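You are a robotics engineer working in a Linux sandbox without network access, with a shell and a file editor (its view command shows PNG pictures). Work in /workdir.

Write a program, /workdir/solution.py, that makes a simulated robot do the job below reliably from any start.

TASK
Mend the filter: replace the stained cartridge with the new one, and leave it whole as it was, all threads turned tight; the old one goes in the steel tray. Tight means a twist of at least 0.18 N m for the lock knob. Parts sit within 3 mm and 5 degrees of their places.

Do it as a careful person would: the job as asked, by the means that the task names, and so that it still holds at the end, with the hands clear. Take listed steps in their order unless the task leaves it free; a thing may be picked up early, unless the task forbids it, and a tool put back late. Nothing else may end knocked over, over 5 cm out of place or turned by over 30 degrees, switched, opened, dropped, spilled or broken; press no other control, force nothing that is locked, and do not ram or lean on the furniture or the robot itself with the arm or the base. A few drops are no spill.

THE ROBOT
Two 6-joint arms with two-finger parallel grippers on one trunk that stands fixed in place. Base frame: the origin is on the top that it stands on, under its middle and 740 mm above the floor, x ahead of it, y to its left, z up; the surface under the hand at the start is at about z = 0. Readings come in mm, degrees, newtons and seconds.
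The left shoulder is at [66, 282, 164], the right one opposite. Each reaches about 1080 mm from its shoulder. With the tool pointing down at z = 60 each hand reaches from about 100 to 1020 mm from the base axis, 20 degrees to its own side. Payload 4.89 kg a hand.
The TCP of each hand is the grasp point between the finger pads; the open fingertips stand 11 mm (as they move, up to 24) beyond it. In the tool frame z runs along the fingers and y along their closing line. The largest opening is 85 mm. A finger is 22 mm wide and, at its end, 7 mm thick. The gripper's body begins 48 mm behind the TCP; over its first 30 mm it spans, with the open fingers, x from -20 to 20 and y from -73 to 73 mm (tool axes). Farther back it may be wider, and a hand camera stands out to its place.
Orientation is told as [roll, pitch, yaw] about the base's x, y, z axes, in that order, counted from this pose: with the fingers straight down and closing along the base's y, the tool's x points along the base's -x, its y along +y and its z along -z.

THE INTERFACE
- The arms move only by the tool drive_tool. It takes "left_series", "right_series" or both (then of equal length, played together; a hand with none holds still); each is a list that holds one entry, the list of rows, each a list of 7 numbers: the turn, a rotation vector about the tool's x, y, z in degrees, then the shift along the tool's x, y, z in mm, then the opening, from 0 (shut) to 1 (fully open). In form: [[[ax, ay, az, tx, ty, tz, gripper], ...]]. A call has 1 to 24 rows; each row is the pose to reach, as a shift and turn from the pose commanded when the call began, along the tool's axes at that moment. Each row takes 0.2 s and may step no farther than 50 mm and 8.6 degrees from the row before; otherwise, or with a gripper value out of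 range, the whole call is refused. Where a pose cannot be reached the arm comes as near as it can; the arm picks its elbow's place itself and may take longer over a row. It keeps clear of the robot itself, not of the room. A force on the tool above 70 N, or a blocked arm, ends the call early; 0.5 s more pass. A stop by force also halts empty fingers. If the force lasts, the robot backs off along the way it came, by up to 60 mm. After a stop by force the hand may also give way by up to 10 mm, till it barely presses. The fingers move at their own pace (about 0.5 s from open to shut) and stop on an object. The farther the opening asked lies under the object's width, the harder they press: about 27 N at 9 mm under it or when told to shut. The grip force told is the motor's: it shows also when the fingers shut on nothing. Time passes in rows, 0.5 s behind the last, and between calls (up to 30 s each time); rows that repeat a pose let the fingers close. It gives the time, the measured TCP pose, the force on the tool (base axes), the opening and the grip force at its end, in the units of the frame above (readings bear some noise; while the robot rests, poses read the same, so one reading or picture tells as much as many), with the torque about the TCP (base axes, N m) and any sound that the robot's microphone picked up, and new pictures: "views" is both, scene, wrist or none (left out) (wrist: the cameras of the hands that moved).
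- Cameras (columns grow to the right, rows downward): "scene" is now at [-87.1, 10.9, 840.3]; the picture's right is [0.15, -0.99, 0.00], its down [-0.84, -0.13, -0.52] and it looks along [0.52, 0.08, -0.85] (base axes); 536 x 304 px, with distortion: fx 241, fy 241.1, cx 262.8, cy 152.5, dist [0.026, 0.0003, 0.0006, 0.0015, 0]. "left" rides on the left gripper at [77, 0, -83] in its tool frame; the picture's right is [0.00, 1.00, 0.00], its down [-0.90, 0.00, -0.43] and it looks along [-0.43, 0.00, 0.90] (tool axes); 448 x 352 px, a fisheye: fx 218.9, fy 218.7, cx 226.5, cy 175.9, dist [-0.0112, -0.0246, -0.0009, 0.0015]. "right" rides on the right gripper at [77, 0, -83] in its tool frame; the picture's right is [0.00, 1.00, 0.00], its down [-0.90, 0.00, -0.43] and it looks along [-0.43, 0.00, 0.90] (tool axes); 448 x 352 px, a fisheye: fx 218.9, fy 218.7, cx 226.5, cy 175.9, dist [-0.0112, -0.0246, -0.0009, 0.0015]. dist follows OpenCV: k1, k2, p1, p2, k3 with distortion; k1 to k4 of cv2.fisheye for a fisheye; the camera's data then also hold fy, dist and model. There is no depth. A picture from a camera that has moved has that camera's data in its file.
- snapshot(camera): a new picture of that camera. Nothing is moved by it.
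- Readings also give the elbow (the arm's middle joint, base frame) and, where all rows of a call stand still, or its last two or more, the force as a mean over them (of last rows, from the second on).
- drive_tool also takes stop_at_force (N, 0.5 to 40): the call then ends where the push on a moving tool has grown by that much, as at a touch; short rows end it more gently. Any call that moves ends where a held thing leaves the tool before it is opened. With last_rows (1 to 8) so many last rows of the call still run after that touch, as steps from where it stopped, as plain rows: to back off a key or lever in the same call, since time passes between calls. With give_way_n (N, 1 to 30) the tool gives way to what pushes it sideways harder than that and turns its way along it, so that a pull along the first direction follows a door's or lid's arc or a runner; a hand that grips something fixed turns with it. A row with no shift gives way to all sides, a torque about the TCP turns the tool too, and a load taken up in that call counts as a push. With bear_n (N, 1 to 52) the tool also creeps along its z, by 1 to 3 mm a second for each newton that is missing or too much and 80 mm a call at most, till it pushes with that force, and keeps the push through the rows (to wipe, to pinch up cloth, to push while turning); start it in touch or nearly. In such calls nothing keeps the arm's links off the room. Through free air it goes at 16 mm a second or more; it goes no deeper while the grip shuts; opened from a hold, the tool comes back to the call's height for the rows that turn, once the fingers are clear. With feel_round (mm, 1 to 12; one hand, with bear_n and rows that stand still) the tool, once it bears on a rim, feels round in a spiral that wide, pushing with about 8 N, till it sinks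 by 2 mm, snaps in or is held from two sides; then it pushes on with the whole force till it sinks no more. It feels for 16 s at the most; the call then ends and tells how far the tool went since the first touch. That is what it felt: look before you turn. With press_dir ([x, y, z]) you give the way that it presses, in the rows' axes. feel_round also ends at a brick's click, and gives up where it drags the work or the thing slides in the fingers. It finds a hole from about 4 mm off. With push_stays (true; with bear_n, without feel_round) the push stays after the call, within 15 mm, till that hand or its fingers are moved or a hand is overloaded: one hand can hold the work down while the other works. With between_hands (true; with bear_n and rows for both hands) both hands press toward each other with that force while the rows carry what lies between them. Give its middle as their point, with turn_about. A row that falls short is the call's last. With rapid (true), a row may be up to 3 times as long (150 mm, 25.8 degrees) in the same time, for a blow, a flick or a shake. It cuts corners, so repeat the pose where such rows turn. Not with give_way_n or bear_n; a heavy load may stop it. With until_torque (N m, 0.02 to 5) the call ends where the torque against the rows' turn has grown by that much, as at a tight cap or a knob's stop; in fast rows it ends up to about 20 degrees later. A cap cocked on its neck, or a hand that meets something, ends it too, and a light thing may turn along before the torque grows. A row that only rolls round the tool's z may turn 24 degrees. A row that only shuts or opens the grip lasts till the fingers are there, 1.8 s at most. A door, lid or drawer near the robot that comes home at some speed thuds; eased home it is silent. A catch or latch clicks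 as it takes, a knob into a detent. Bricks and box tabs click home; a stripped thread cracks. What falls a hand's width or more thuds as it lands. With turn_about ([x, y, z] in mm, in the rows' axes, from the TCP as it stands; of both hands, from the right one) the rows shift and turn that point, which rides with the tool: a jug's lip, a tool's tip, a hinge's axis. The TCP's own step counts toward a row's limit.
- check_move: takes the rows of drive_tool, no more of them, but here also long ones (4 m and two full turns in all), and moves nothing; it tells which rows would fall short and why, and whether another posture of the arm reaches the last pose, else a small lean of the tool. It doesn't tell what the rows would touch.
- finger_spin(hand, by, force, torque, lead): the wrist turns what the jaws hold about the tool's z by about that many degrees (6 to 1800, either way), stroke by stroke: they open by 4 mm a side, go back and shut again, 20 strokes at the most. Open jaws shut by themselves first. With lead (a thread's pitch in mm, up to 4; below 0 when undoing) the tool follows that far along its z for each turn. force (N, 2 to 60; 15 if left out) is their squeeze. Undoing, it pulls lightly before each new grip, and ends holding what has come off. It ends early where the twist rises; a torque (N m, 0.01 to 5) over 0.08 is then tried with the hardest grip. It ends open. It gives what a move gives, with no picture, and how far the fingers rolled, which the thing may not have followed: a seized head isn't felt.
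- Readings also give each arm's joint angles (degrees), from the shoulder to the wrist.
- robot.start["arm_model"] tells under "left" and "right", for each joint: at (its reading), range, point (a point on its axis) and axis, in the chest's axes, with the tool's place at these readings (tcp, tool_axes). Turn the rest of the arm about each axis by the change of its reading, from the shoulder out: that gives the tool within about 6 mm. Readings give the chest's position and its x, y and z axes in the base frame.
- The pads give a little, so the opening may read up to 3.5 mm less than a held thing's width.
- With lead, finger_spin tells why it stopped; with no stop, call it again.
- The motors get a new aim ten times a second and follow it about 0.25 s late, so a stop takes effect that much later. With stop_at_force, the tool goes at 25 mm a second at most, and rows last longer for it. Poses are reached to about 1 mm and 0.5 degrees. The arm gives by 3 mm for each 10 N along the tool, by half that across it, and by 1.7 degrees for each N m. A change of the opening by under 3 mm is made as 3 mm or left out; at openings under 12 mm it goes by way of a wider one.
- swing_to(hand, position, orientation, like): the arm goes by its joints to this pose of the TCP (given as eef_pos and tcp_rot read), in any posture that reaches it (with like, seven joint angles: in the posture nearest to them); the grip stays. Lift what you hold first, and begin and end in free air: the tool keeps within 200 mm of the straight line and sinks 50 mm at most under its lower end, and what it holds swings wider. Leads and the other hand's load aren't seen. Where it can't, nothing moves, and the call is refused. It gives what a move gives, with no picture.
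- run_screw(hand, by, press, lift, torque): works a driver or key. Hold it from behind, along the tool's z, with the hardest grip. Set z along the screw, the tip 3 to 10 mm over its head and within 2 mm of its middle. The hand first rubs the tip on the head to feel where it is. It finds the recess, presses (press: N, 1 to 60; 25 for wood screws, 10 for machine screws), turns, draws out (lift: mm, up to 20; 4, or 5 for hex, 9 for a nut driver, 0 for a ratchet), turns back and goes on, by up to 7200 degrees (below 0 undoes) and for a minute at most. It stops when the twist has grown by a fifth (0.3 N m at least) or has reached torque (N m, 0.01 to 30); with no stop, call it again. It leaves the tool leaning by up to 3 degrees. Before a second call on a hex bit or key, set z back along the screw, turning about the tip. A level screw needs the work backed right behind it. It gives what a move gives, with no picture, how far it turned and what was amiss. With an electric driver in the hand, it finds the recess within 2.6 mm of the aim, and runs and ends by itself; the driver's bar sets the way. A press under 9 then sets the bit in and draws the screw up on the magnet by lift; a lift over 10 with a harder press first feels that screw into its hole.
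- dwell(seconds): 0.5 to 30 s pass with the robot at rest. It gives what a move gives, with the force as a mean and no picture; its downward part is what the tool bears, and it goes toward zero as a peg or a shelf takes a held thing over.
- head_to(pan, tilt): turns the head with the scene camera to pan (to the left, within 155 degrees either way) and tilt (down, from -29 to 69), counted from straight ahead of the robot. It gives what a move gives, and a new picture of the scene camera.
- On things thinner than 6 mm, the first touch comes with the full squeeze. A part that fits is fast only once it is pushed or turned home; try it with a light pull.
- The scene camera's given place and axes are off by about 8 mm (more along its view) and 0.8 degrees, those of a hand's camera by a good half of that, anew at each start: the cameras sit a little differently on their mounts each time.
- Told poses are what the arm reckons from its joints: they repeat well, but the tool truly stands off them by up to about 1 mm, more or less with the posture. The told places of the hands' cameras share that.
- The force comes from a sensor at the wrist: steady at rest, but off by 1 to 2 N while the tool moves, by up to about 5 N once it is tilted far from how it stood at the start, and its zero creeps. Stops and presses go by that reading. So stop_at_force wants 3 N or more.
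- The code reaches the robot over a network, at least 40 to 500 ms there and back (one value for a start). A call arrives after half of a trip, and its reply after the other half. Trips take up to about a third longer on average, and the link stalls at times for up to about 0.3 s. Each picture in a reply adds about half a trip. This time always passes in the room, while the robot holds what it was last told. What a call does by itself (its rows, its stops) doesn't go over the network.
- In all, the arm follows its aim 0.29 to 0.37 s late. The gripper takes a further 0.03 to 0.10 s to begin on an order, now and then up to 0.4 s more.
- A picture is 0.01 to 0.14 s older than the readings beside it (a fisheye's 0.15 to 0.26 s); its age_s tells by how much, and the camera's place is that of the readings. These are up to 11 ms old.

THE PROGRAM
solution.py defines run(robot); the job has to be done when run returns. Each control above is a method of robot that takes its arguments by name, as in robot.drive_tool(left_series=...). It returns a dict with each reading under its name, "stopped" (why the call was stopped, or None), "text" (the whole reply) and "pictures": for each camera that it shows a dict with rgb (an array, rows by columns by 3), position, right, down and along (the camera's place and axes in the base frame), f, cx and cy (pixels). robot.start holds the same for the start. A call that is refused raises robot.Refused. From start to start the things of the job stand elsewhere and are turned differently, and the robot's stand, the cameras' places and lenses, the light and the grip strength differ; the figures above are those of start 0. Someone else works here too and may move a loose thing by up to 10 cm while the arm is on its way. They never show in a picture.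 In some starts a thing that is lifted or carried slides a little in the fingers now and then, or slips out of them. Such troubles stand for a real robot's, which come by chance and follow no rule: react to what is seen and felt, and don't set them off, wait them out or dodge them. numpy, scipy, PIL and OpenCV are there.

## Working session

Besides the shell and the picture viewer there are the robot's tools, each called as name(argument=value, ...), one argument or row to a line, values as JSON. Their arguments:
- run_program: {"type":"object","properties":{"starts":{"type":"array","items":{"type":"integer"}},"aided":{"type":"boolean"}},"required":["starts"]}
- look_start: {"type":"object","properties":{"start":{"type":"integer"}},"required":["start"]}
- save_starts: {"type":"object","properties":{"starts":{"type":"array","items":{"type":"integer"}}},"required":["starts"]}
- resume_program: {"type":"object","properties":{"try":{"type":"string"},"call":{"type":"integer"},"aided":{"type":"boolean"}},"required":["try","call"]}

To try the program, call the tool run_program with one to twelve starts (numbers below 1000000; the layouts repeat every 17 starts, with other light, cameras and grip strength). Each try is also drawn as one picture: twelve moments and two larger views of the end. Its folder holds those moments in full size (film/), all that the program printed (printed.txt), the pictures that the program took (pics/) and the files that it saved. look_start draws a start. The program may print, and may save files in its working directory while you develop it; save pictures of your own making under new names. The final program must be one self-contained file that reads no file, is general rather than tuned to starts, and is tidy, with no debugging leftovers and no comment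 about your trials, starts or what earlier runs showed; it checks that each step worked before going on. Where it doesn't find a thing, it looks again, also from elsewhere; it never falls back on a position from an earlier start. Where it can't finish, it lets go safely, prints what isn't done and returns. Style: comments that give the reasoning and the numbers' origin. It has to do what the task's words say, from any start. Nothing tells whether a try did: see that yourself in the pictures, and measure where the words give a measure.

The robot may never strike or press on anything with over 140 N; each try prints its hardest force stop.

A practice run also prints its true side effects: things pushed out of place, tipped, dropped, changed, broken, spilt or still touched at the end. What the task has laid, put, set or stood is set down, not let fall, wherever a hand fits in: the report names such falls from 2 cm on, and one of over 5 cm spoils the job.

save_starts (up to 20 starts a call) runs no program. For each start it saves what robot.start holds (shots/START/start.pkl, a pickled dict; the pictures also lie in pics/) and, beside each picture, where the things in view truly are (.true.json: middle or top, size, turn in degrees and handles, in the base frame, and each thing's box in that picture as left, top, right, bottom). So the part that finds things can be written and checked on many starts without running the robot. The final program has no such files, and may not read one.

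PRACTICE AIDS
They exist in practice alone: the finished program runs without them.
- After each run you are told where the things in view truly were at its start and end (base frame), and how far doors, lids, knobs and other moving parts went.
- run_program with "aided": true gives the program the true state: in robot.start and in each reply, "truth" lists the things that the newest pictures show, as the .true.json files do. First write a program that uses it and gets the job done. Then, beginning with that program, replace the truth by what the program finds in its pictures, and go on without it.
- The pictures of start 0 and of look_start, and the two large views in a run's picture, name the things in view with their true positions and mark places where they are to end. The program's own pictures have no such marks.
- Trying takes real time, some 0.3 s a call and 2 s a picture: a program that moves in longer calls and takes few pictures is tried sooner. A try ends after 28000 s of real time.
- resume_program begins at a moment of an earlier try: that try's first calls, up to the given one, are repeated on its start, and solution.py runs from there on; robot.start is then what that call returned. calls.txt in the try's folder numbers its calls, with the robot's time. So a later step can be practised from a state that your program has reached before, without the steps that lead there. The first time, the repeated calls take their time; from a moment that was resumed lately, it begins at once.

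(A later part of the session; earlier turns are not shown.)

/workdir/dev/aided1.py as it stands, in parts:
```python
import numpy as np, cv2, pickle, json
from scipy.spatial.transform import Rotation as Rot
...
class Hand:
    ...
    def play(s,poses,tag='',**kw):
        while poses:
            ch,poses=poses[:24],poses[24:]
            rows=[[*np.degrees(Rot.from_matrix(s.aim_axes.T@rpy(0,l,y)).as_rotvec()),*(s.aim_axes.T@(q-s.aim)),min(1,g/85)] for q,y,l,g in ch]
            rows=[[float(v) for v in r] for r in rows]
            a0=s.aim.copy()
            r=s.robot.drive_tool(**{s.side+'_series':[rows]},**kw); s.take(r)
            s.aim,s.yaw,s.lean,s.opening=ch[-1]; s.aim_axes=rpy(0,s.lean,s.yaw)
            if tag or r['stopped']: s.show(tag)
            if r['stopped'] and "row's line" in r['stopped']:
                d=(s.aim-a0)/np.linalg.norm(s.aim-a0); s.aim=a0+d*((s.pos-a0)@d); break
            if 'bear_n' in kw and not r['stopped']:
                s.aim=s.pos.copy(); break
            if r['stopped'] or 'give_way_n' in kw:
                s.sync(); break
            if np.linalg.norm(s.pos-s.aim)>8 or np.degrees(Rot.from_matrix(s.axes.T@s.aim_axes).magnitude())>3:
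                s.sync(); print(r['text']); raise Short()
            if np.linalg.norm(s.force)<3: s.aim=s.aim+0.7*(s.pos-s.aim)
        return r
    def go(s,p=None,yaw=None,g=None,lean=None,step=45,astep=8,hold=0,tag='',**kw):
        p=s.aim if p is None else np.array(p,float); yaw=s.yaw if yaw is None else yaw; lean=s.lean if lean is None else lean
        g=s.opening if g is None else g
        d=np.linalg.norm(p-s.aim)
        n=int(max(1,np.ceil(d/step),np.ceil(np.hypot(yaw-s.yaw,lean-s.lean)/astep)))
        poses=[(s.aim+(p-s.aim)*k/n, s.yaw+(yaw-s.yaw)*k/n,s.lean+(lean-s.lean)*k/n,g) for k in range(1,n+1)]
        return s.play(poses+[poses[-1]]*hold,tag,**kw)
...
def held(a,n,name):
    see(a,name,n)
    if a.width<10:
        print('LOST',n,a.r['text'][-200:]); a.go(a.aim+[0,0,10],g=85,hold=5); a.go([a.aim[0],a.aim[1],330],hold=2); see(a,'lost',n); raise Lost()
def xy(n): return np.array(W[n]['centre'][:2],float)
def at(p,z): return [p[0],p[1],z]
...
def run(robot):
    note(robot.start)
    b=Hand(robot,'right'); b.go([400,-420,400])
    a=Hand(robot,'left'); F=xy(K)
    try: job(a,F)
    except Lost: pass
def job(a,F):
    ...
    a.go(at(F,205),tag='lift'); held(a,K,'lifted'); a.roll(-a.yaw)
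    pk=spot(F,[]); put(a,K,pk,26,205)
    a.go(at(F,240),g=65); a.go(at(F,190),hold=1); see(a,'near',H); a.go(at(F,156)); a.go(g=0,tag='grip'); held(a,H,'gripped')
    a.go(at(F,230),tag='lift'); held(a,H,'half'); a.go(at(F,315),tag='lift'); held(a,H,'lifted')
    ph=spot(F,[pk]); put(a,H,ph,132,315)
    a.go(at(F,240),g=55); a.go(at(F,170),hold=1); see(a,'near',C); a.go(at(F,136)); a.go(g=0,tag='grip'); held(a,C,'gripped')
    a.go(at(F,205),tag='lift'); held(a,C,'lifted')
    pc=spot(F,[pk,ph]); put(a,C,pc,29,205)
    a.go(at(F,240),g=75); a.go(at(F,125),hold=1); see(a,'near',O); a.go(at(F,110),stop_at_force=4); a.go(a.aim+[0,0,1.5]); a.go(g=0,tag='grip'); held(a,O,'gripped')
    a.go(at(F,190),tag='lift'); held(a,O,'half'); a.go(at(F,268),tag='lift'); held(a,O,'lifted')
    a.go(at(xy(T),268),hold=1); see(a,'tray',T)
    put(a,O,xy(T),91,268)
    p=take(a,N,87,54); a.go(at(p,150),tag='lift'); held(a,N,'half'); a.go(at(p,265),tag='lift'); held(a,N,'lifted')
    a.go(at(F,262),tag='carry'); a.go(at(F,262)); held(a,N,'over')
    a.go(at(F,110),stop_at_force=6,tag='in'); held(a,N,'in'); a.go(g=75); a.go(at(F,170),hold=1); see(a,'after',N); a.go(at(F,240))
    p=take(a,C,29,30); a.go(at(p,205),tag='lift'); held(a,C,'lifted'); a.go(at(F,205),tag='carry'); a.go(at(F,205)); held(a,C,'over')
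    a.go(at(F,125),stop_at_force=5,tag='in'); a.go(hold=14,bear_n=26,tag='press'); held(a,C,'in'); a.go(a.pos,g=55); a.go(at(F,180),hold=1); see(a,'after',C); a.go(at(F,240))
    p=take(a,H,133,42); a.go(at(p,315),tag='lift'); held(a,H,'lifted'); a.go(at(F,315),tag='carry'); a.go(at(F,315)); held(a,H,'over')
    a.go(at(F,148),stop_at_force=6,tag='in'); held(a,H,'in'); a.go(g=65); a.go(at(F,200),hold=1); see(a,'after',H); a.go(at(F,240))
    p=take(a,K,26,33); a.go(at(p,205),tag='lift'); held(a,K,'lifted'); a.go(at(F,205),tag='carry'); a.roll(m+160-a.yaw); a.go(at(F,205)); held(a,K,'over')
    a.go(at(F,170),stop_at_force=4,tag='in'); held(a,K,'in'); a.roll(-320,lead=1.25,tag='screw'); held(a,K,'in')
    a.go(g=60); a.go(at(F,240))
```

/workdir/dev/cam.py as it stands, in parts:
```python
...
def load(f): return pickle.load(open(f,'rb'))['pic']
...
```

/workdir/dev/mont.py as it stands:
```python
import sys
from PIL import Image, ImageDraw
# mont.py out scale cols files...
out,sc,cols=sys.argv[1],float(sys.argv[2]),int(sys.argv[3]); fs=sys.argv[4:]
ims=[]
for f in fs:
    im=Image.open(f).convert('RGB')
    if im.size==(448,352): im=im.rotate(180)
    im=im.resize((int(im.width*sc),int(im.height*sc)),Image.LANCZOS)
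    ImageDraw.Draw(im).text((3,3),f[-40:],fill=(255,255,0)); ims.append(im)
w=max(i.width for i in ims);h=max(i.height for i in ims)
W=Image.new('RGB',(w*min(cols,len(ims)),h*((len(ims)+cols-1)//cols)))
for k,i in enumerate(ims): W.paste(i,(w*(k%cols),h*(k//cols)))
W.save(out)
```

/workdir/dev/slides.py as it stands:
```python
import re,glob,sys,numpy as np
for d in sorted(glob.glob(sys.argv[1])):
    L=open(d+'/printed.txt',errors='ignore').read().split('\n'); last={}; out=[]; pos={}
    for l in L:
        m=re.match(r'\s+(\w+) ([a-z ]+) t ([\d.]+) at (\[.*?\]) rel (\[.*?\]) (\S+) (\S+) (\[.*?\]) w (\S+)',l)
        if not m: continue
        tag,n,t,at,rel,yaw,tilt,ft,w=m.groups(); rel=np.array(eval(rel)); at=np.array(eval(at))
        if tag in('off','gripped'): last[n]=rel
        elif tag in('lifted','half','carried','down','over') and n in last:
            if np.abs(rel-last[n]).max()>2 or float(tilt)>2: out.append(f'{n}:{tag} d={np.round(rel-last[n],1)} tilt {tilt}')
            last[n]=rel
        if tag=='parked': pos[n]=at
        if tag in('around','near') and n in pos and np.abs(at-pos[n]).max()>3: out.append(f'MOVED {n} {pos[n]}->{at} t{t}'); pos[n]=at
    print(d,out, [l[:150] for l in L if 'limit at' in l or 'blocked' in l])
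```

View /tmp/m.png

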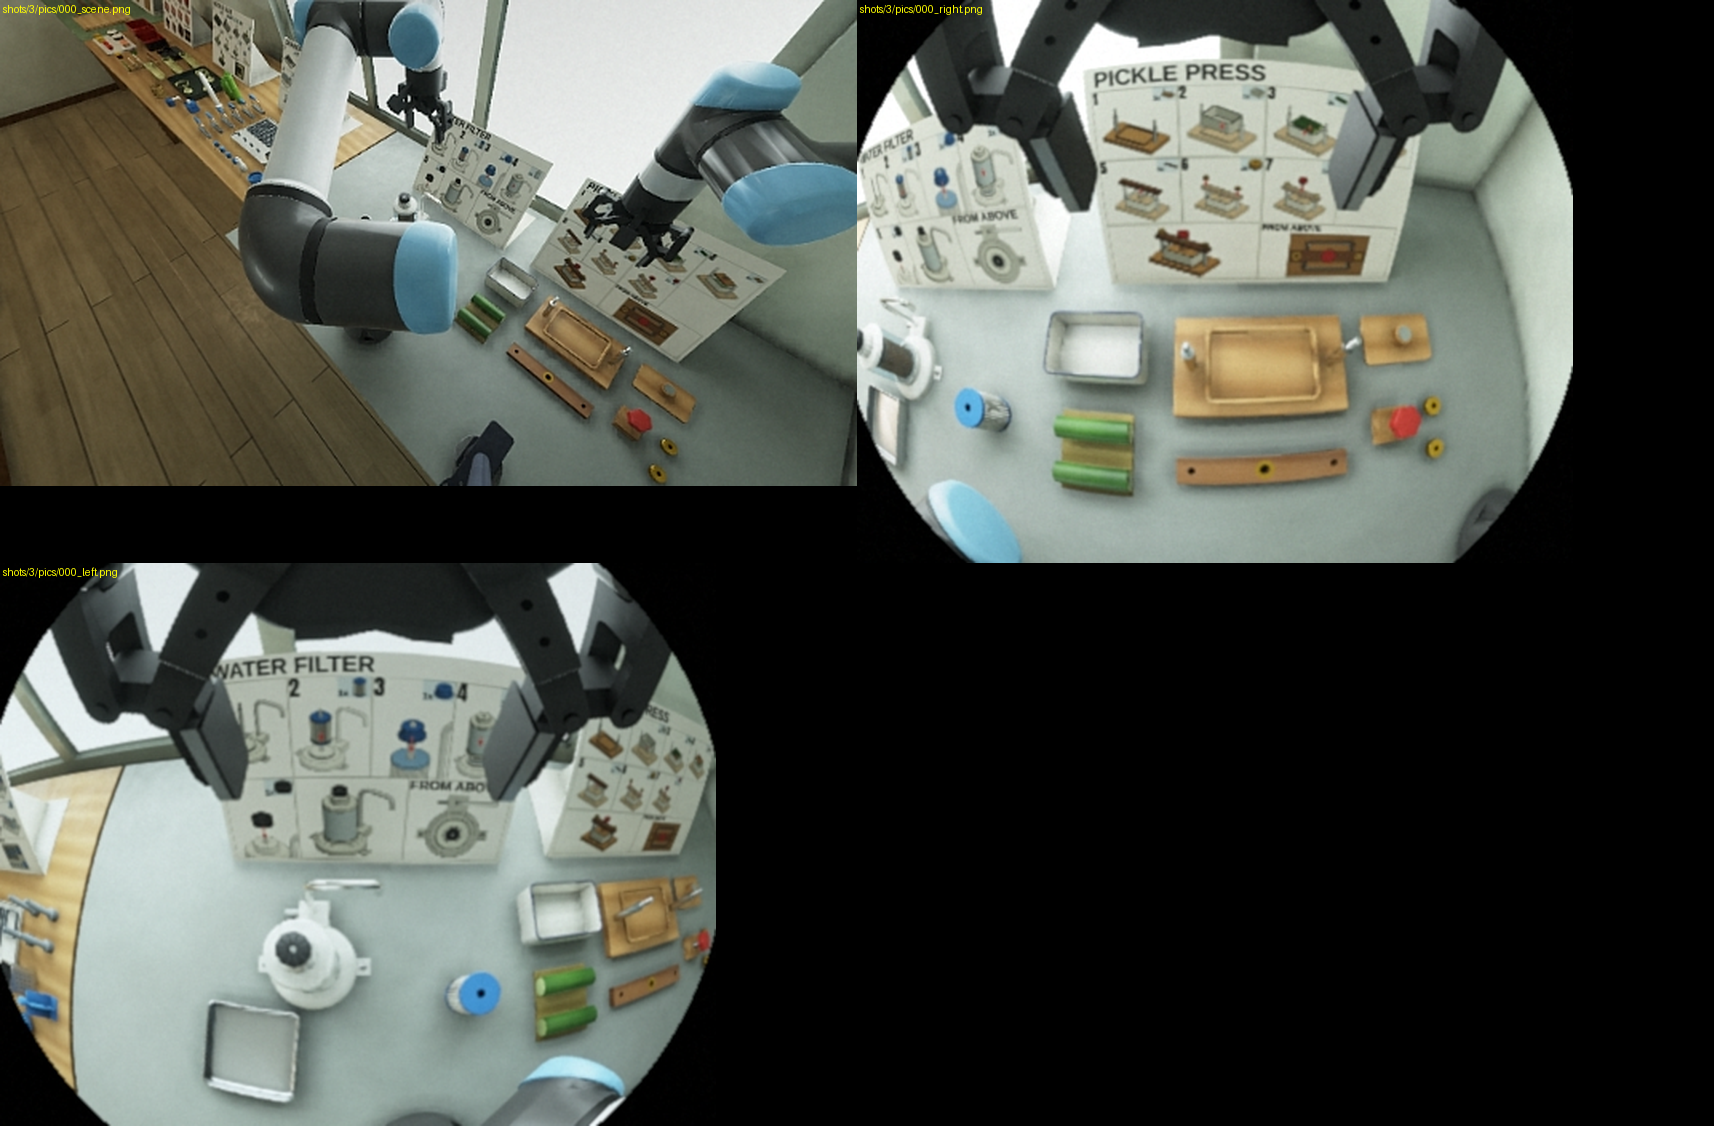

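```bash
cd /workdir; grep -a -n "sealing collar" runs/014_start1/printed.txt | tail -9 | cut -c1-140; grep -a -n "sealing collar" runs/014_start8/printed.txt | tail -9 | cut -c1-140; sed -n 5,10p runs/014_start10/printed.txt | cut -c1-200; python3 - <<'E'
import pickle
for k in range(17):
    s=pickle.load(open(f'/workdir/shots/{k}/start.pkl','rb'))
    print(k,s['left_eef_pos'],s['left_tcp_rot'],s['right_eef_pos'],s['right_tcp_rot'],s.get('head pan, tilt'))
E
```

```text
34:    parked sealing collar t 136.2 at [399.0, -129.0, 9.0] rel [-1.0, 1.2, -69.9] -90.0 0 [0.0, 18.0] w 53.5
65:    near sealing collar t 188.3 at [399.0, -129.0, 9.0] rel [-0.5, 0.9, -230.8] -90.0 0 [0.0, 18.0] w 54.5
66:    near sealing collar t 190.1 at [399.0, -129.0, 9.0] rel [0.5, -0.3, -110.1] -90.0 0 [0.0, 18.0] w 54.5
67:    near sealing collar t 191.6 at [400.0, -183.0, 9.0] rel [0.7, -54.1, -54.6] -91.0 0 [0.0, 18.0] w 54.5
68:    around sealing collar t 194.1 at [400.0, -183.0, 9.0] rel [-0.2, -0.8, -20.2] -91.0 0 [0.0, 18.0] w 54.5
70:    gripped sealing collar t 195.5 at [400.0, -182.0, 9.0] rel [-0.2, 0.2, -20.5] -92.0 0 [0.0, 18.0] w 30.0
72:    lifted sealing collar t 197.2 at [400.0, -183.0, 185.0] rel [0.0, 0.0, -20.6] -92.0 0 [176.0, 194.0] w 30.0
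74:    over sealing collar t 200.5 at [355.0, 70.0, 185.0] rel [-0.3, -0.3, -20.1] -92.0 0 [176.0, 194.0] w 30.0
77:    in sealing collar t 208.3 at [355.0, 70.0, 116.0] rel [-0.5, 0.0, -19.2] -92.0 0 [107.0, 125.0] w 30.0
34:    parked sealing collar t 131.8 at [300.0, -120.0, 9.0] rel [-0.3, -0.1, -70.5] -90.0 0 [0.0, 18.0] w 54.1
65:    near sealing collar t 181.0 at [300.0, -120.0, 9.0] rel [0.5, -0.3, -231.0] -90.0 0 [0.0, 18.0] w 54.4
66:    near sealing collar t 182.6 at [300.0, -120.0, 9.0] rel [0.2, -0.5, -110.0] -90.0 0 [0.0, 18.0] w 54.4
67:    near sealing collar t 184.1 at [328.0, -164.0, 9.0] rel [28.0, -43.7, -54.6] -86.0 0 [0.0, 18.0] w 54.4
68:    around sealing collar t 186.4 at [328.0, -164.0, 9.0] rel [0.1, -0.3, -20.4] -86.0 0 [0.0, 18.0] w 54.4
70:    gripped sealing collar t 188.3 at [328.0, -163.0, 9.0] rel [0.1, 0.7, -20.6] -86.0 0 [0.0, 18.0] w 29.9
72:    lifted sealing collar t 189.9 at [328.0, -164.0, 184.0] rel [0.3, -0.1, -20.7] -86.0 0 [175.0, 193.0] w 29.9
74:    over sealing collar t 192.9 at [355.0, 70.0, 185.0] rel [0.1, 0.2, -20.4] -86.0 0 [176.0, 194.0] w 29.9
77:    in sealing collar t 200.4 at [355.0, 70.0, 116.0] rel [-0.4, 0.3, -19.2] -86.0 0 [107.0, 125.0] w 29.9
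carry  t=111.2 p=[329.2, -69.7, 205.6] rot=[0.1, -0.1, 0.1] F=[0.0, 0.2, -0.3] Mz=0.0 w=32.4 ff=34.4  
    carried lock knob t 111.2 at [329.0, -69.0, 188.0] rel [-0.2, 0.7, -17.6] -109.0 0 [179.0, 197.0] w 32.4
down   t=113.6 p=[330.7, -70.6, 40.9] rot=[0.1, -0.2, 0.1] F=[0.0, -0.1, 0.4] Mz=0.01 w=32.4 ff=34.4  
       t=115.7 p=[330.3, -69.7, 23.8] rot=[0.0, 0.0, 0.1] F=[0.2, -0.3, 1.3] Mz=0.0 w=32.0 ff=33.7 TOUCH 
    down lock knob t 115.7 at [330.0, -69.0, 11.0] rel [-0.3, 0.7, -12.8] -108.0 0 [2.0, 20.0] w 32.0
    parked lock knob t 119.4 at [330.0, -69.0, 9.0] rel [-0.2, 0.5, -66.7] -108.0 0 [0.0, 18.0] w 55.9
0 [472.6, 302.6, 427.1] [0.0, 0.0, 0.0] [458.8, -121.7, 412.7] [0.0, 0.1, 0.1] [8.6, 58.6]
1 [462.7, 317.4, 436.7] [0.0, -0.1, 0.0] [471.7, -51.7, 399.2] [0.0, 0.0, 0.0] [11.5, 63.0]
2 [610.8, 351.8, 351.1] [0.0, 0.0, -0.1] [553.6, -89.1, 363.1] [0.1, 0.1, -0.1] [12.1, 58.9]
3 [379.0, 507.0, 404.9] [0.0, 0.0, 0.0] [386.2, 42.4, 376.3] [0.0, 0.0, 0.0] [44.7, 53.6]
4 [479.7, 396.5, 377.0] [0.0, 0.0, 0.0] [380.2, -80.3, 428.8] [0.0, 0.0, 0.0] [29.0, 54.5]
5 [429.4, 503.4, 385.2] [0.0, 0.0, 0.0] [473.2, 39.4, 392.5] [0.0, 0.0, 0.0] [60.8, 57.2]
6 [523.6, 403.9, 429.5] [0.0, 0.1, 0.0] [470.3, -64.4, 419.4] [0.0, 0.0, 0.0] [41.9, 68.8]
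7 [208.5, 1136.9, 351.9] [0.1, 0.0, 0.0] [386.7, 38.2, 366.0] [0.0, 0.0, 0.0] [48.1, 53.4]
8 [496.5, 393.2, 378.3] [0.0, -0.1, 0.0] [555.2, -82.1, 348.8] [0.0, 0.0, 0.0] [14.2, 59.1]
9 [488.0, 276.6, 373.7] [0.0, 0.1, 0.1] [534.5, -171.0, 382.8] [0.0, 0.0, 0.0] [1.8, 64.5]
10 [472.6, 302.4, 445.4] [0.0, -0.1, 0.0] [471.1, -59.4, 421.5] [0.0, 0.1, 0.0] [18.8, 62.7]
11 [431.3, 359.0, 360.8] [0.0, 0.0, 0.0] [381.1, -76.9, 421.8] [0.0, 0.0, 0.0] [1.8, 62.0]
12 [480.7, 290.0, 413.1] [0.0, 0.0, 0.0] [470.6, -60.6, 409.4] [-0.1, 0.0, 0.1] [-0.4, 64.9]
13 [207.8, 1132.7, 324.6] [-0.1, 0.3, -0.1] [385.5, 50.7, 363.6] [0.0, 0.0, 0.0] [45.9, 66.0]
14 [603.4, 289.7, 361.1] [0.0, 0.1, 0.0] [461.9, -107.6, 398.5] [0.0, 0.0, 0.0] [-11.3, 66.5]
15 [533.3, 406.2, 380.2] [0.0, 0.1, 0.0] [536.0, -166.1, 377.9] [0.0, -0.1, 0.0] [-2.5, 63.8]
16 [453.5, 330.5, 426.7] [0.0, -0.1, 0.0] [458.3, -124.1, 409.1] [0.0, 0.0, 0.0] [21.7, 63.6]
```

```bash
cd /workdir; cat > dev/pm.py <<'E'
import sys,pickle,glob,numpy as np,cv2
from PIL import Image, ImageDraw
# pm.py out scale cols crop(u0,v0,u1,v1|-) pkls...
out,sc,cols,crop=sys.argv[1],float(sys.argv[2]),int(sys.argv[3]),sys.argv[4]; ims=[]
for f in sys.argv[5:]:
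    d=pickle.load(open(f,'rb')); im=Image.fromarray(d['pic']['rgb']).rotate(180)
    if crop!='-': im=im.crop(eval(crop))
    im=im.resize((int(im.width*sc),int(im.height*sc)),Image.LANCZOS)
    ImageDraw.Draw(im).text((3,3),f.replace('runs/','')[-34:],fill=(255,255,0)); ims.append(im)
w=max(i.width for i in ims);h=max(i.height for i in ims)
W=Image.new('RGB',(w*min(cols,len(ims)),h*((len(ims)+cols-1)//cols)))
for k,i in enumerate(ims): W.paste(i,(w*(k%cols),h*(k//cols)))
W.save(out)
E
d=runs/014_start1; python3 dev/pm.py /tmp/m.png 1.6 4 '(104,20,344,240)' $d/06_* $d/10_* $d/11_* $d/13_* $d/14_* $d/17_* $d/20_* $d/21_* $d/23_* $d/26_* $d/27_* $d/30_* $d/37_* $d/41_* $d/44_* $d/47_*
```

```text
(no output)
```

View /tmp/m.png

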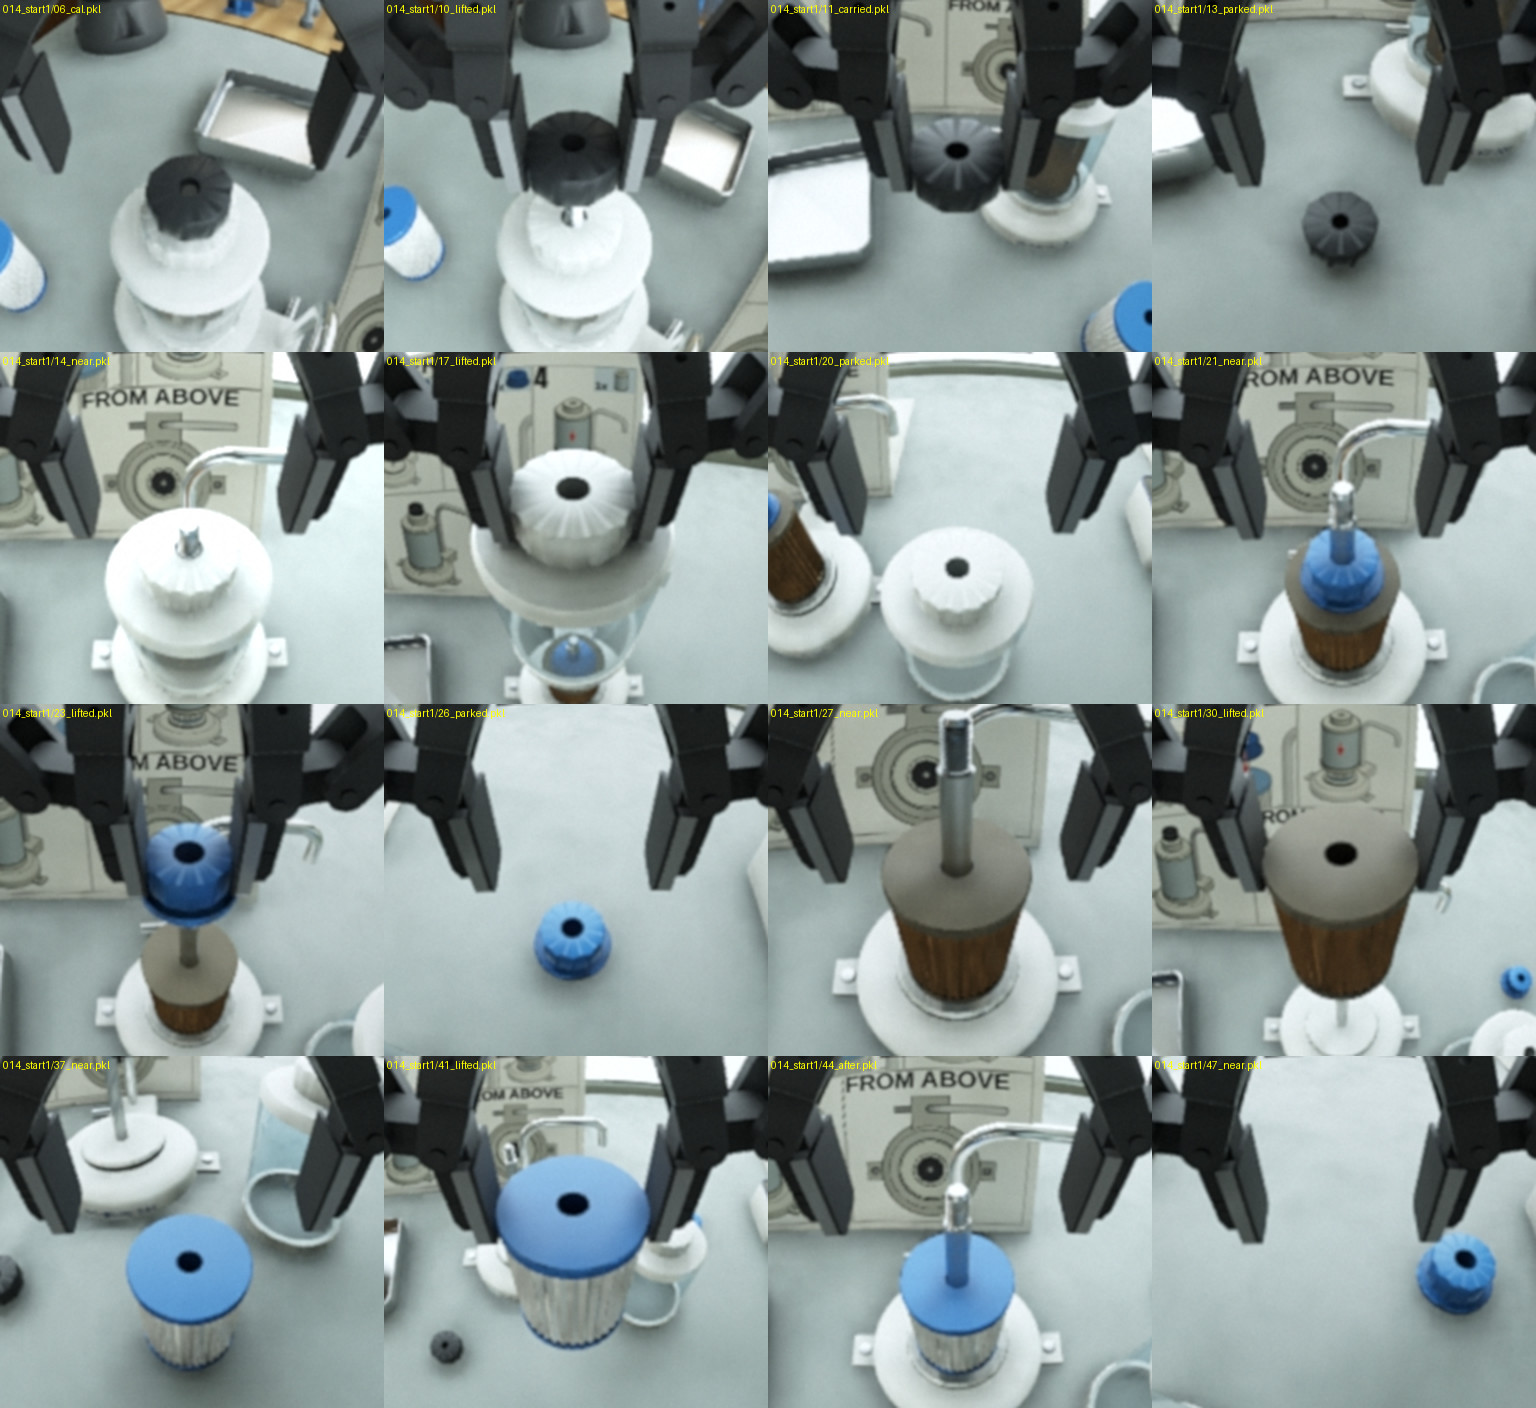

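```bash
cd /workdir; python3 - <<'E'
s=open('dev/aided1.py').read()
s=s.replace("import numpy as np, cv2, pickle, json","import numpy as np, cv2, pickle, json, builtins\ndef print(*a):\n    with open('log.txt','a') as f: builtins.print(*a,file=f)",1)
s=s.replace("s.aim=s.pos.copy(); break","s.aim=s.pos+s.axes[:,2]*0.35*kw['bear_n']; s.loose=True; break")
s=s.replace("if np.linalg.norm(s.pos-s.aim)>8 or","if np.linalg.norm(s.pos-s.aim)>14 or")
s=s.replace("""b=Hand(robot,'right'); b.go([400,-420,400])
    a=Hand(robot,'left'); F=xy(K)""","""F=xy(K); b=Hand(robot,'right')
    if b.pos[1]>F[1]-490: b.go([b.pos[0],F[1]-490,b.pos[2]])
    a=Hand(robot,'left')""")
s=s.replace("a.go(at(F,110),stop_at_force=4); a.go(a.aim+[0,0,1.5]); a.go(g=0,tag='grip')","a.go(at(F,119),step=2); a.go(g=0,tag='grip')")
s=s.replace("a.go(a.pos,g=55); a.go(at(F,180),hold=1)","a.go(a.pos+[0,0,1]); a.go(g=55); a.go(at(F,180),hold=1)")
s=s.replace("print('LOST',n,","builtins.print('LOST',n,name,a.r['t']); print('LOST',n,")
open('dev/aided2.py','w').write(s); open('solution.py','w').write(s)
E
grep -n "loose\|119\|a.pos+" solution.py | cut -c1-120; sed -i "s#/printed.txt#/log.txt#" dev/slides.py
```

```text
40:                s.aim=s.pos+s.axes[:,2]*0.35*kw['bear_n']; s.loose=True; break
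154:    a.go(at(F,240),g=75); a.go(at(F,125),hold=1); see(a,'near',O); a.go(at(F,119),step=2); a.go(g=0,tag='grip'); hel
162:    a.go(at(F,125),stop_at_force=5,tag='in'); a.go(hold=14,bear_n=26,tag='press'); held(a,C,'in'); a.go(a.pos+[0,0,1
```

run_program(
  starts=[17,18,19,20,21,25,27,28,29,31,32,33],
  aided=true,
)

```text
start 17: the program ran to its end; ended at 251 s after 210 calls; force stops 0; side effects: none; picture: runs/015_start17/film.png
truly, at the start (base frame, mm): new cartridge middle [388.0, -69.0, 38.0], turned 160.0 degrees; filter housing middle [355.0, 70.0, 87.0], turned -90.0 degrees; lock knob middle [355.0, 70.0, 159.0], turned -90.0 degrees; stained cartridge middle [355.0, 70.0, 70.0], turned -90.0 degrees; filter scrap top [415.0, 242.0, 4.0], turned -86.0 degrees; leaflet middle [600.0, 51.0, 133.0], turned -89.0 degrees; steel tray middle [415.0, 242.0, 14.0], turned -86.0 degrees; enamel dish middle [415.0, -305.0, 25.0], turned -90.0 degrees
truly, at the end (base frame, mm): new cartridge middle [355.0, 70.0, 70.0], turned 161.0 degrees; filter housing middle [355.0, 70.0, 87.0], turned -90.0 degrees; lock knob middle [355.0, 70.0, 165.0], turned 58.0 degrees; stained cartridge middle [415.0, 242.0, 42.0], turned -90.0 degrees; filter scrap top [415.0, 242.0, 4.0], turned -86.0 degrees; leaflet middle [600.0, 51.0, 133.0], turned -89.0 degrees; steel tray middle [415.0, 242.0, 14.0], turned -86.0 degrees; leaflet middle [614.0, -520.0, 133.0], turned -90.0 degrees; enamel dish middle [415.0, -305.0, 25.0], turned -90.0 degrees; press frame middle [395.0, -520.0, 62.0], turned -90.0 degrees; cucumber piece middle [306.0, -305.0, 21.0], turned -90.0 degrees; cucumber piece middle [244.0, -305.0, 21.0], turned -90.0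 degrees

start 18: the program ran to its end; ended at 306 s after 210 calls; force stops 0; side effects: none; picture: runs/015_start18/film.png
truly, at the start (base frame, mm): new cartridge middle [207.0, 19.0, 38.0], turned 9.0 degrees; filter housing middle [355.0, 70.0, 87.0], turned -90.0 degrees; sealing collar middle [355.0, 70.0, 116.0], turned -90.0 degrees; lock knob middle [355.0, 70.0, 159.0], turned -90.0 degrees; stained cartridge middle [355.0, 70.0, 70.0], turned -90.0 degrees; filter scrap top [339.0, 294.0, 4.0], turned -83.0 degrees; leaflet middle [569.0, 208.0, 133.0], turned -93.0 degrees; cup peg middle [385.0, 600.0, 48.0], turned 90.0 degrees; enamel dish middle [415.0, -305.0, 25.0], turned -90.0 degrees; cup peg middle [385.0, 675.0, 48.0], turned 90.0 degrees; cup peg middle [320.0, 600.0, 48.0], turned 90.0 degrees
truly, at the end (base frame, mm): new cartridge middle [355.0, 70.0, 70.0], turned 12.0 degrees; filter housing middle [355.0, 70.0, 87.0], turned -90.0 degrees; sealing collar middle [355.0, 70.0, 116.0], turned -90.0 degrees; lock knob middle [355.0, 70.0, 165.0], turned 59.0 degrees; stained cartridge middle [340.0, 294.0, 42.0], turned -90.0 degrees; filter scrap top [339.0, 294.0, 4.0], turned -83.0 degrees; leaflet middle [569.0, 208.0, 133.0], turned -93.0 degrees; leaflet middle [614.0, -520.0, 133.0], turned -90.0 degrees; steel tray middle [339.0, 294.0, 14.0], turned -83.0 degrees; enamel dish middle [415.0, -305.0, 25.0], turned -90.0 degrees; press frame middle [395.0, -520.0, 62.0], turned -90.0 degrees; cucumber piece middle [306.0, -305.0, 21.0], turned -90.0 degrees; cucumber piece middle [244.0, -305.0, 21.0], turned -90.0 degrees

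start 19: the program ran to its end; ended at 256 s after 210 calls; force stops 0; side effects: none; picture: runs/015_start19/film.png
truly, at the start (base frame, mm): new cartridge middle [379.0, -68.0, 38.0], turned -26.0 degrees; filter housing middle [355.0, 70.0, 87.0], turned -90.0 degrees; lock knob middle [355.0, 70.0, 159.0], turned -90.0 degrees; stained cartridge middle [355.0, 70.0, 70.0], turned -90.0 degrees; filter scrap top [409.0, 236.0, 4.0], turned -94.0 degrees; leaflet middle [596.0, 151.0, 133.0], turned -89.0 degrees; steel tray middle [409.0, 236.0, 14.0], turned -94.0 degrees; enamel dish middle [415.0, -305.0, 25.0], turned -90.0 degrees
truly, at the end (base frame, mm): new cartridge middle [356.0, 70.0, 70.0], turned -25.0 degrees; filter housing middle [355.0, 70.0, 87.0], turned -90.0 degrees; lock knob middle [355.0, 70.0, 165.0], turned 59.0 degrees; stained cartridge middle [409.0, 236.0, 42.0], turned -90.0 degrees; filter scrap top [409.0, 236.0, 4.0], turned -94.0 degrees; steel tray middle [409.0, 236.0, 14.0], turned -94.0 degrees; leaflet middle [596.0, 151.0, 133.0], turned -89.0 degrees; leaflet middle [614.0, -520.0, 133.0], turned -90.0 degrees; enamel dish middle [415.0, -305.0, 25.0], turned -90.0 degrees; press frame middle [395.0, -520.0, 62.0], turned -90.0 degrees; cucumber piece middle [306.0, -305.0, 21.0], turned -90.0 degrees; cucumber piece middle [244.0, -305.0, 21.0], turned -90.0 degrees

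start 20: the program ran to its end; ended at 298 s after 209 calls; force stops 0; side effects: none; picture: runs/015_start20/film.png
truly, at the start (base frame, mm): new cartridge middle [309.0, 360.0, 38.0], turned 14.0 degrees; filter housing middle [355.0, 570.0, 87.0], turned -90.0 degrees; lock knob middle [355.0, 570.0, 159.0], turned -90.0 degrees; stained cartridge middle [355.0, 570.0, 70.0], turned -90.0 degrees; filter scrap top [227.0, 652.0, 4.0], turned -94.0 degrees; leaflet middle [606.0, 493.0, 133.0], turned -91.0 degrees; leaflet middle [614.0, -20.0, 133.0], turned -90.0 degrees; press frame middle [395.0, -20.0, 62.0], turned -90.0 degrees
truly, at the end (base frame, mm): new cartridge middle [356.0, 570.0, 70.0], turned 14.0 degrees; filter housing middle [355.0, 571.0, 87.0], turned -90.0 degrees; lock knob middle [355.0, 570.0, 165.0], turned 54.0 degrees; stained cartridge middle [226.0, 652.0, 42.0], turned -90.0 degrees; filter scrap top [227.0, 652.0, 4.0], turned -94.0 degrees; steel tray middle [227.0, 652.0, 14.0], turned -94.0 degrees; leaflet middle [606.0, 493.0, 133.0], turned -91.0 degrees; leaflet middle [614.0, -20.0, 133.0], turned -90.0 degrees; press frame middle [395.0, -20.0, 62.0], turned -90.0 degrees; cucumber piece middle [306.0, 195.0, 21.0], turned -90.0 degrees; enamel dish middle [415.0, 195.0, 25.0], turned -90.0 degrees; cucumber piece middle [244.0, 195.0, 21.0], turned -90.0 degrees

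start 21: the program ran to its end; ended at 251 s after 210 calls; force stops 0; side effects: none; picture: runs/015_start21/film.png
truly, at the start (base frame, mm): new cartridge middle [383.0, -87.0, 38.0], turned 68.0 degrees; filter housing middle [355.0, 70.0, 87.0], turned -90.0 degrees; lock knob middle [355.0, 70.0, 159.0], turned -90.0 degrees; stained cartridge middle [355.0, 70.0, 70.0], turned -90.0 degrees; filter scrap top [283.0, 219.0, 4.0], turned -94.0 degrees; leaflet middle [606.0, 92.0, 133.0], turned -88.0 degrees; enamel dish middle [415.0, -305.0, 25.0], turned -90.0 degrees; cucumber piece middle [306.0, -305.0, 21.0], turned -90.0 degrees
truly, at the end (base frame, mm): new cartridge middle [355.0, 70.0, 70.0], turned 68.0 degrees; filter housing middle [355.0, 70.0, 87.0], turned -90.0 degrees; lock knob middle [355.0, 70.0, 165.0], turned 60.0 degrees; stained cartridge middle [283.0, 219.0, 42.0], turned -90.0 degrees; filter scrap top [283.0, 219.0, 4.0], turned -94.0 degrees; steel tray middle [283.0, 219.0, 14.0], turned -94.0 degrees; leaflet middle [606.0, 92.0, 133.0], turned -88.0 degrees; leaflet middle [614.0, -520.0, 133.0], turned -90.0 degrees; enamel dish middle [415.0, -305.0, 25.0], turned -90.0 degrees; press frame middle [395.0, -520.0, 62.0], turned -90.0 degrees; cucumber piece middle [306.0, -305.0, 21.0], turned -90.0 degrees; yoke bar middle [260.0, -520.0, 8.0], turned -90.0 degrees; bamboo board middle [275.0, -305.0, 5.0], turned -90.0 degrees; cucumber piece middle [244.0, -305.0, 21.0], turned -90.0 degrees

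start 25: the program ran to its end; ended at 253 s after 210 calls; force stops 0; side effects: none; picture: runs/015_start25/film.png
truly, at the start (base frame, mm): new cartridge middle [409.0, -83.0, 38.0], turned -59.0 degrees; filter housing middle [355.0, 70.0, 87.0], turned -90.0 degrees; lock knob middle [355.0, 70.0, 159.0], turned -90.0 degrees; stained cartridge middle [355.0, 70.0, 70.0], turned -90.0 degrees; filter scrap top [349.0, 300.0, 4.0], turned -120.0 degrees; leaflet middle [570.0, 103.0, 133.0], turned -92.0 degrees; enamel dish middle [415.0, -305.0, 25.0], turned -90.0 degrees; cup peg middle [385.0, 600.0, 48.0], turned 90.0 degrees; steel tray middle [349.0, 300.0, 14.0], turned -120.0 degrees
truly, at the end (base frame, mm): new cartridge middle [355.0, 70.0, 70.0], turned -59.0 degrees; filter housing middle [355.0, 70.0, 87.0], turned -90.0 degrees; sealing collar middle [355.0, 70.0, 116.0], turned -90.0 degrees; lock knob middle [355.0, 70.0, 166.0], turned 59.0 degrees; stained cartridge middle [349.0, 301.0, 42.0], turned -90.0 degrees; filter scrap top [349.0, 300.0, 4.0], turned -120.0 degrees; leaflet middle [570.0, 103.0, 133.0], turned -92.0 degrees; leaflet middle [614.0, -520.0, 133.0], turned -90.0 degrees; steel tray middle [349.0, 300.0, 14.0], turned -120.0 degrees; enamel dish middle [415.0, -305.0, 25.0], turned -90.0 degrees; press frame middle [395.0, -520.0, 62.0], turned -90.0 degrees; cucumber piece middle [306.0, -305.0, 21.0], turned -90.0 degrees; cucumber piece middle [244.0, -305.0, 21.0], turned -90.0 degrees

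start 27: the program ran to its end; ended at 264 s after 210 calls; force stops 0; side effects: none; picture: runs/015_start27/film.png
truly, at the start (base frame, mm): new cartridge middle [240.0, 7.0, 38.0], turned 75.0 degrees; filter housing middle [355.0, 70.0, 87.0], turned -90.0 degrees; lock knob middle [355.0, 70.0, 159.0], turned -90.0 degrees; stained cartridge middle [355.0, 70.0, 70.0], turned -90.0 degrees; filter scrap top [283.0, 245.0, 4.0], turned -73.0 degrees; leaflet middle [568.0, 3.0, 133.0], turned -84.0 degrees; cup peg middle [385.0, 600.0, 48.0], turned 90.0 degrees; cup peg middle [320.0, 600.0, 48.0], turned 90.0 degrees; cup peg middle [385.0, 675.0, 48.0], turned 90.0 degrees; cup peg middle [320.0, 675.0, 48.0], turned 90.0 degrees
truly, at the end (base frame, mm): new cartridge middle [356.0, 70.0, 70.0], turned 75.0 degrees; filter housing middle [355.0, 70.0, 87.0], turned -90.0 degrees; lock knob middle [355.0, 70.0, 165.0], turned 59.0 degrees; stained cartridge middle [284.0, 245.0, 42.0], turned -90.0 degrees; filter scrap top [283.0, 245.0, 4.0], turned -73.0 degrees; leaflet middle [568.0, 3.0, 133.0], turned -84.0 degrees; steel tray middle [283.0, 245.0, 14.0], turned -73.0 degrees; leaflet middle [614.0, -520.0, 133.0], turned -90.0 degrees; enamel dish middle [415.0, -305.0, 25.0], turned -90.0 degrees; press frame middle [395.0, -520.0, 62.0], turned -90.0 degrees; cucumber piece middle [306.0, -305.0, 21.0], turned -90.0 degrees; cucumber piece middle [244.0, -305.0, 21.0], turned -90.0 degrees

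start 28: the program ran to its end; ended at 283 s after 210 calls; force stops 0; side effects: none; picture: runs/015_start28/film.png
truly, at the start (base frame, mm): new cartridge middle [260.0, -134.0, 38.0], turned 174.0 degrees; filter housing middle [355.0, 70.0, 87.0], turned -90.0 degrees; lock knob middle [355.0, 70.0, 159.0], turned -90.0 degrees; stained cartridge middle [355.0, 70.0, 70.0], turned -90.0 degrees; filter scrap top [348.0, 297.0, 4.0], turned -106.0 degrees; leaflet middle [604.0, 29.0, 133.0], turned -95.0 degrees; cup peg middle [385.0, 600.0, 48.0], turned 90.0 degrees; steel tray middle [348.0, 297.0, 14.0], turned -106.0 degrees; cup peg middle [320.0, 600.0, 48.0], turned 90.0 degrees; cup peg middle [385.0, 675.0, 48.0], turned 90.0 degrees
truly, at the end (base frame, mm): new cartridge middle [356.0, 70.0, 70.0], turned 174.0 degrees; filter housing middle [356.0, 70.0, 87.0], turned -90.0 degrees; lock knob middle [355.0, 70.0, 165.0], turned 58.0 degrees; stained cartridge middle [349.0, 297.0, 42.0], turned -90.0 degrees; filter scrap top [348.0, 297.0, 4.0], turned -106.0 degrees; leaflet middle [604.0, 29.0, 133.0], turned -95.0 degrees; steel tray middle [348.0, 297.0, 14.0], turned -106.0 degrees; leaflet middle [614.0, -520.0, 133.0], turned -90.0 degrees; enamel dish middle [415.0, -305.0, 25.0], turned -90.0 degrees; press frame middle [395.0, -520.0, 62.0], turned -90.0 degrees; cucumber piece middle [306.0, -305.0, 21.0], turned -90.0 degrees; cucumber piece middle [244.0, -305.0, 21.0], turned -90.0 degrees; bamboo board middle [275.0, -305.0, 5.0], turned -90.0 degrees

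start 29: the program ran to its end; ended at 257 s after 210 calls; force stops 0; side effects: none; picture: runs/015_start29/film.png
truly, at the start (base frame, mm): new cartridge middle [279.0, -79.0, 38.0], turned 43.0 degrees; filter housing middle [355.0, 70.0, 87.0], turned -90.0 degrees; lock knob middle [355.0, 70.0, 159.0], turned -90.0 degrees; stained cartridge middle [355.0, 70.0, 70.0], turned -90.0 degrees; filter scrap top [263.0, 280.0, 4.0], turned -75.0 degrees; leaflet middle [572.0, 24.0, 133.0], turned -99.0 degrees; cup peg middle [385.0, 600.0, 48.0], turned 90.0 degrees; cup peg middle [320.0, 600.0, 48.0], turned 90.0 degrees; cup peg middle [385.0, 675.0, 48.0], turned 90.0 degrees; steel tray middle [263.0, 280.0, 14.0], turned -75.0 degrees; enamel dish middle [415.0, -305.0, 25.0], turned -90.0 degrees; cup peg middle [320.0, 675.0, 48.0], turned 90.0 degrees
truly, at the end (base frame, mm): new cartridge middle [355.0, 69.0, 70.0], turned 44.0 degrees; filter housing middle [355.0, 70.0, 87.0], turned -90.0 degrees; sealing collar middle [355.0, 70.0, 116.0], turned -90.0 degrees; lock knob middle [355.0, 70.0, 165.0], turned 59.0 degrees; stained cartridge middle [262.0, 280.0, 42.0], turned -90.0 degrees; filter scrap top [263.0, 280.0, 4.0], turned -75.0 degrees; leaflet middle [572.0, 24.0, 133.0], turned -99.0 degrees; leaflet middle [614.0, -520.0, 133.0], turned -90.0 degrees; steel tray middle [263.0, 280.0, 14.0], turned -75.0 degrees; enamel dish middle [415.0, -305.0, 25.0], turned -90.0 degrees; press frame middle [395.0, -520.0, 62.0], turned -90.0 degrees; cucumber piece middle [306.0, -305.0, 21.0], turned -90.0 degrees; cucumber piece middle [244.0, -305.0, 21.0], turned -90.0 degrees

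start 31: the program ran to its end; ended at 252 s after 210 calls; force stops 0; side effects: none; picture: runs/015_start31/film.png
truly, at the start (base frame, mm): new cartridge middle [325.0, -196.0, 38.0], turned -90.0 degrees; filter housing middle [355.0, 70.0, 87.0], turned -90.0 degrees; lock knob middle [355.0, 70.0, 159.0], turned -90.0 degrees; stained cartridge middle [355.0, 70.0, 70.0], turned -90.0 degrees; filter scrap top [217.0, 167.0, 4.0], turned -94.0 degrees; leaflet middle [571.0, 19.0, 133.0], turned -91.0 degrees; enamel dish middle [415.0, -305.0, 25.0], turned -90.0 degrees; cup peg middle [385.0, 600.0, 48.0], turned 90.0 degrees; cucumber piece middle [306.0, -305.0, 21.0], turned -90.0 degrees
truly, at the end (base frame, mm): new cartridge middle [356.0, 70.0, 70.0], turned -90.0 degrees; filter housing middle [356.0, 70.0, 87.0], turned -90.0 degrees; lock knob middle [355.0, 70.0, 165.0], turned 59.0 degrees; stained cartridge middle [217.0, 167.0, 42.0], turned -90.0 degrees; filter scrap top [217.0, 167.0, 4.0], turned -94.0 degrees; leaflet middle [571.0, 19.0, 133.0], turned -91.0 degrees; steel tray middle [217.0, 167.0, 14.0], turned -94.0 degrees; leaflet middle [614.0, -520.0, 133.0], turned -90.0 degrees; enamel dish middle [415.0, -305.0, 25.0], turned -90.0 degrees; press frame middle [395.0, -520.0, 62.0], turned -90.0 degrees; cucumber piece middle [306.0, -305.0, 21.0], turned -90.0 degrees; yoke bar middle [260.0, -520.0, 8.0], turned -90.0 degrees; cucumber piece middle [244.0, -305.0, 21.0], turned -90.0 degrees; bamboo board middle [275.0, -305.0, 5.0], turned -90.0 degrees

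start 32: the program ran to its end; ended at 289 s after 210 calls; force stops 0; side effects: none; picture: runs/015_start32/film.png
truly, at the start (base frame, mm): new cartridge middle [351.0, -66.0, 38.0], turned -72.0 degrees; filter housing middle [355.0, 70.0, 87.0], turned -90.0 degrees; lock knob middle [355.0, 70.0, 159.0], turned -90.0 degrees; stained cartridge middle [355.0, 70.0, 70.0], turned -90.0 degrees; filter scrap top [318.0, 220.0, 4.0], turned -80.0 degrees; leaflet middle [566.0, 171.0, 133.0], turned -88.0 degrees; steel tray middle [318.0, 220.0, 14.0], turned -80.0 degrees
truly, at the end (base frame, mm): new cartridge middle [355.0, 70.0, 70.0], turned -72.0 degrees; filter housing middle [355.0, 70.0, 87.0], turned -90.0 degrees; lock knob middle [355.0, 70.0, 165.0], turned 59.0 degrees; stained cartridge middle [318.0, 220.0, 42.0], turned -90.0 degrees; filter scrap top [318.0, 220.0, 4.0], turned -80.0 degrees; leaflet middle [566.0, 171.0, 133.0], turned -88.0 degrees; steel tray middle [318.0, 220.0, 14.0], turned -80.0 degrees; leaflet middle [614.0, -520.0, 133.0], turned -90.0 degrees; cucumber piece middle [306.0, -305.0, 21.0], turned -90.0 degrees; enamel dish middle [415.0, -305.0, 25.0], turned -90.0 degrees; press frame middle [395.0, -520.0, 62.0], turned -90.0 degrees; cucumber piece middle [244.0, -305.0, 21.0], turned -90.0 degrees

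start 33: the program ran to its end; ended at 277 s after 210 calls; force stops 0; side effects: none; picture: runs/015_start33/film.png
truly, at the start (base frame, mm): new cartridge middle [363.0, -61.0, 38.0], turned -48.0 degrees; filter housing middle [355.0, 70.0, 87.0], turned -90.0 degrees; lock knob middle [355.0, 70.0, 159.0], turned -90.0 degrees; stained cartridge middle [355.0, 70.0, 70.0], turned -90.0 degrees; filter scrap top [223.0, 186.0, 4.0], turned -87.0 degrees; leaflet middle [598.0, 94.0, 133.0], turned -87.0 degrees; enamel dish middle [415.0, -305.0, 25.0], turned -90.0 degrees; cucumber piece middle [306.0, -305.0, 21.0], turned -90.0 degrees
truly, at the end (base frame, mm): new cartridge middle [355.0, 69.0, 70.0], turned -47.0 degrees; filter housing middle [355.0, 70.0, 87.0], turned -90.0 degrees; lock knob middle [355.0, 70.0, 166.0], turned 59.0 degrees; stained cartridge middle [224.0, 186.0, 42.0], turned -90.0 degrees; filter scrap top [223.0, 186.0, 4.0], turned -87.0 degrees; leaflet middle [598.0, 94.0, 133.0], turned -87.0 degrees; steel tray middle [223.0, 186.0, 14.0], turned -87.0 degrees; leaflet middle [614.0, -520.0, 133.0], turned -90.0 degrees; enamel dish middle [415.0, -305.0, 25.0], turned -90.0 degrees; press frame middle [395.0, -520.0, 62.0], turned -90.0 degrees; cucumber piece middle [306.0, -305.0, 21.0], turned -90.0 degrees; yoke bar middle [260.0, -520.0, 8.0], turned -90.0 degrees; bamboo board middle [275.0, -305.0, 5.0], turned -90.0 degrees; cucumber piece middle [244.0, -305.0, 21.0], turned -90.0 degrees
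```

```bash
cd /workdir; python3 dev/slides.py 'runs/015_*'
```

```text
runs/015_start17 [] []
runs/015_start18 [] []
runs/015_start19 [] []
runs/015_start20 [] []
runs/015_start21 [] []
runs/015_start25 [] []
runs/015_start27 [] []
runs/015_start28 [] []
runs/015_start29 ['MOVED sealing collar [170. 140.   9.]->[117. 139.   9.] t189.3'] []
runs/015_start31 ['MOVED lock knob [241. -10.   9.]->[185.  21.   9.] t234.0'] []
runs/015_start32 [] []
runs/015_start33 [] []
```

```bash
cd /workdir; ls runs/015_start17/film; python3 -c "
from PIL import Image
a=Image.open('runs/015_start17/film.png'); print(a.size)
import glob
f=sorted(glob.glob('runs/015_start17/film/*'))
print(Image.open(f[3]).size)
"; python3 dev/mont.py /tmp/m.png 1.0 2 runs/015_start17/film/05* runs/015_start17/film/08*; grep -a -h "heard" runs/015_start*/log.txt | sed 's/ t=.*ff=[0-9.]*//' | sort | uniq -c
```

```text
00_0s.png
01_19s.png
02_39s.png
03_63s.png
04_83s.png
05_101s.png
06_113s.png
07_135s.png
08_160s.png
09_187s.png
10_225s.png
11_251s.png
(1280, 1000)
(640, 400)
      2 grip    ['heard: pop']
     10 lift    ['heard: pop']
     12 press   ['heard: snap']
```

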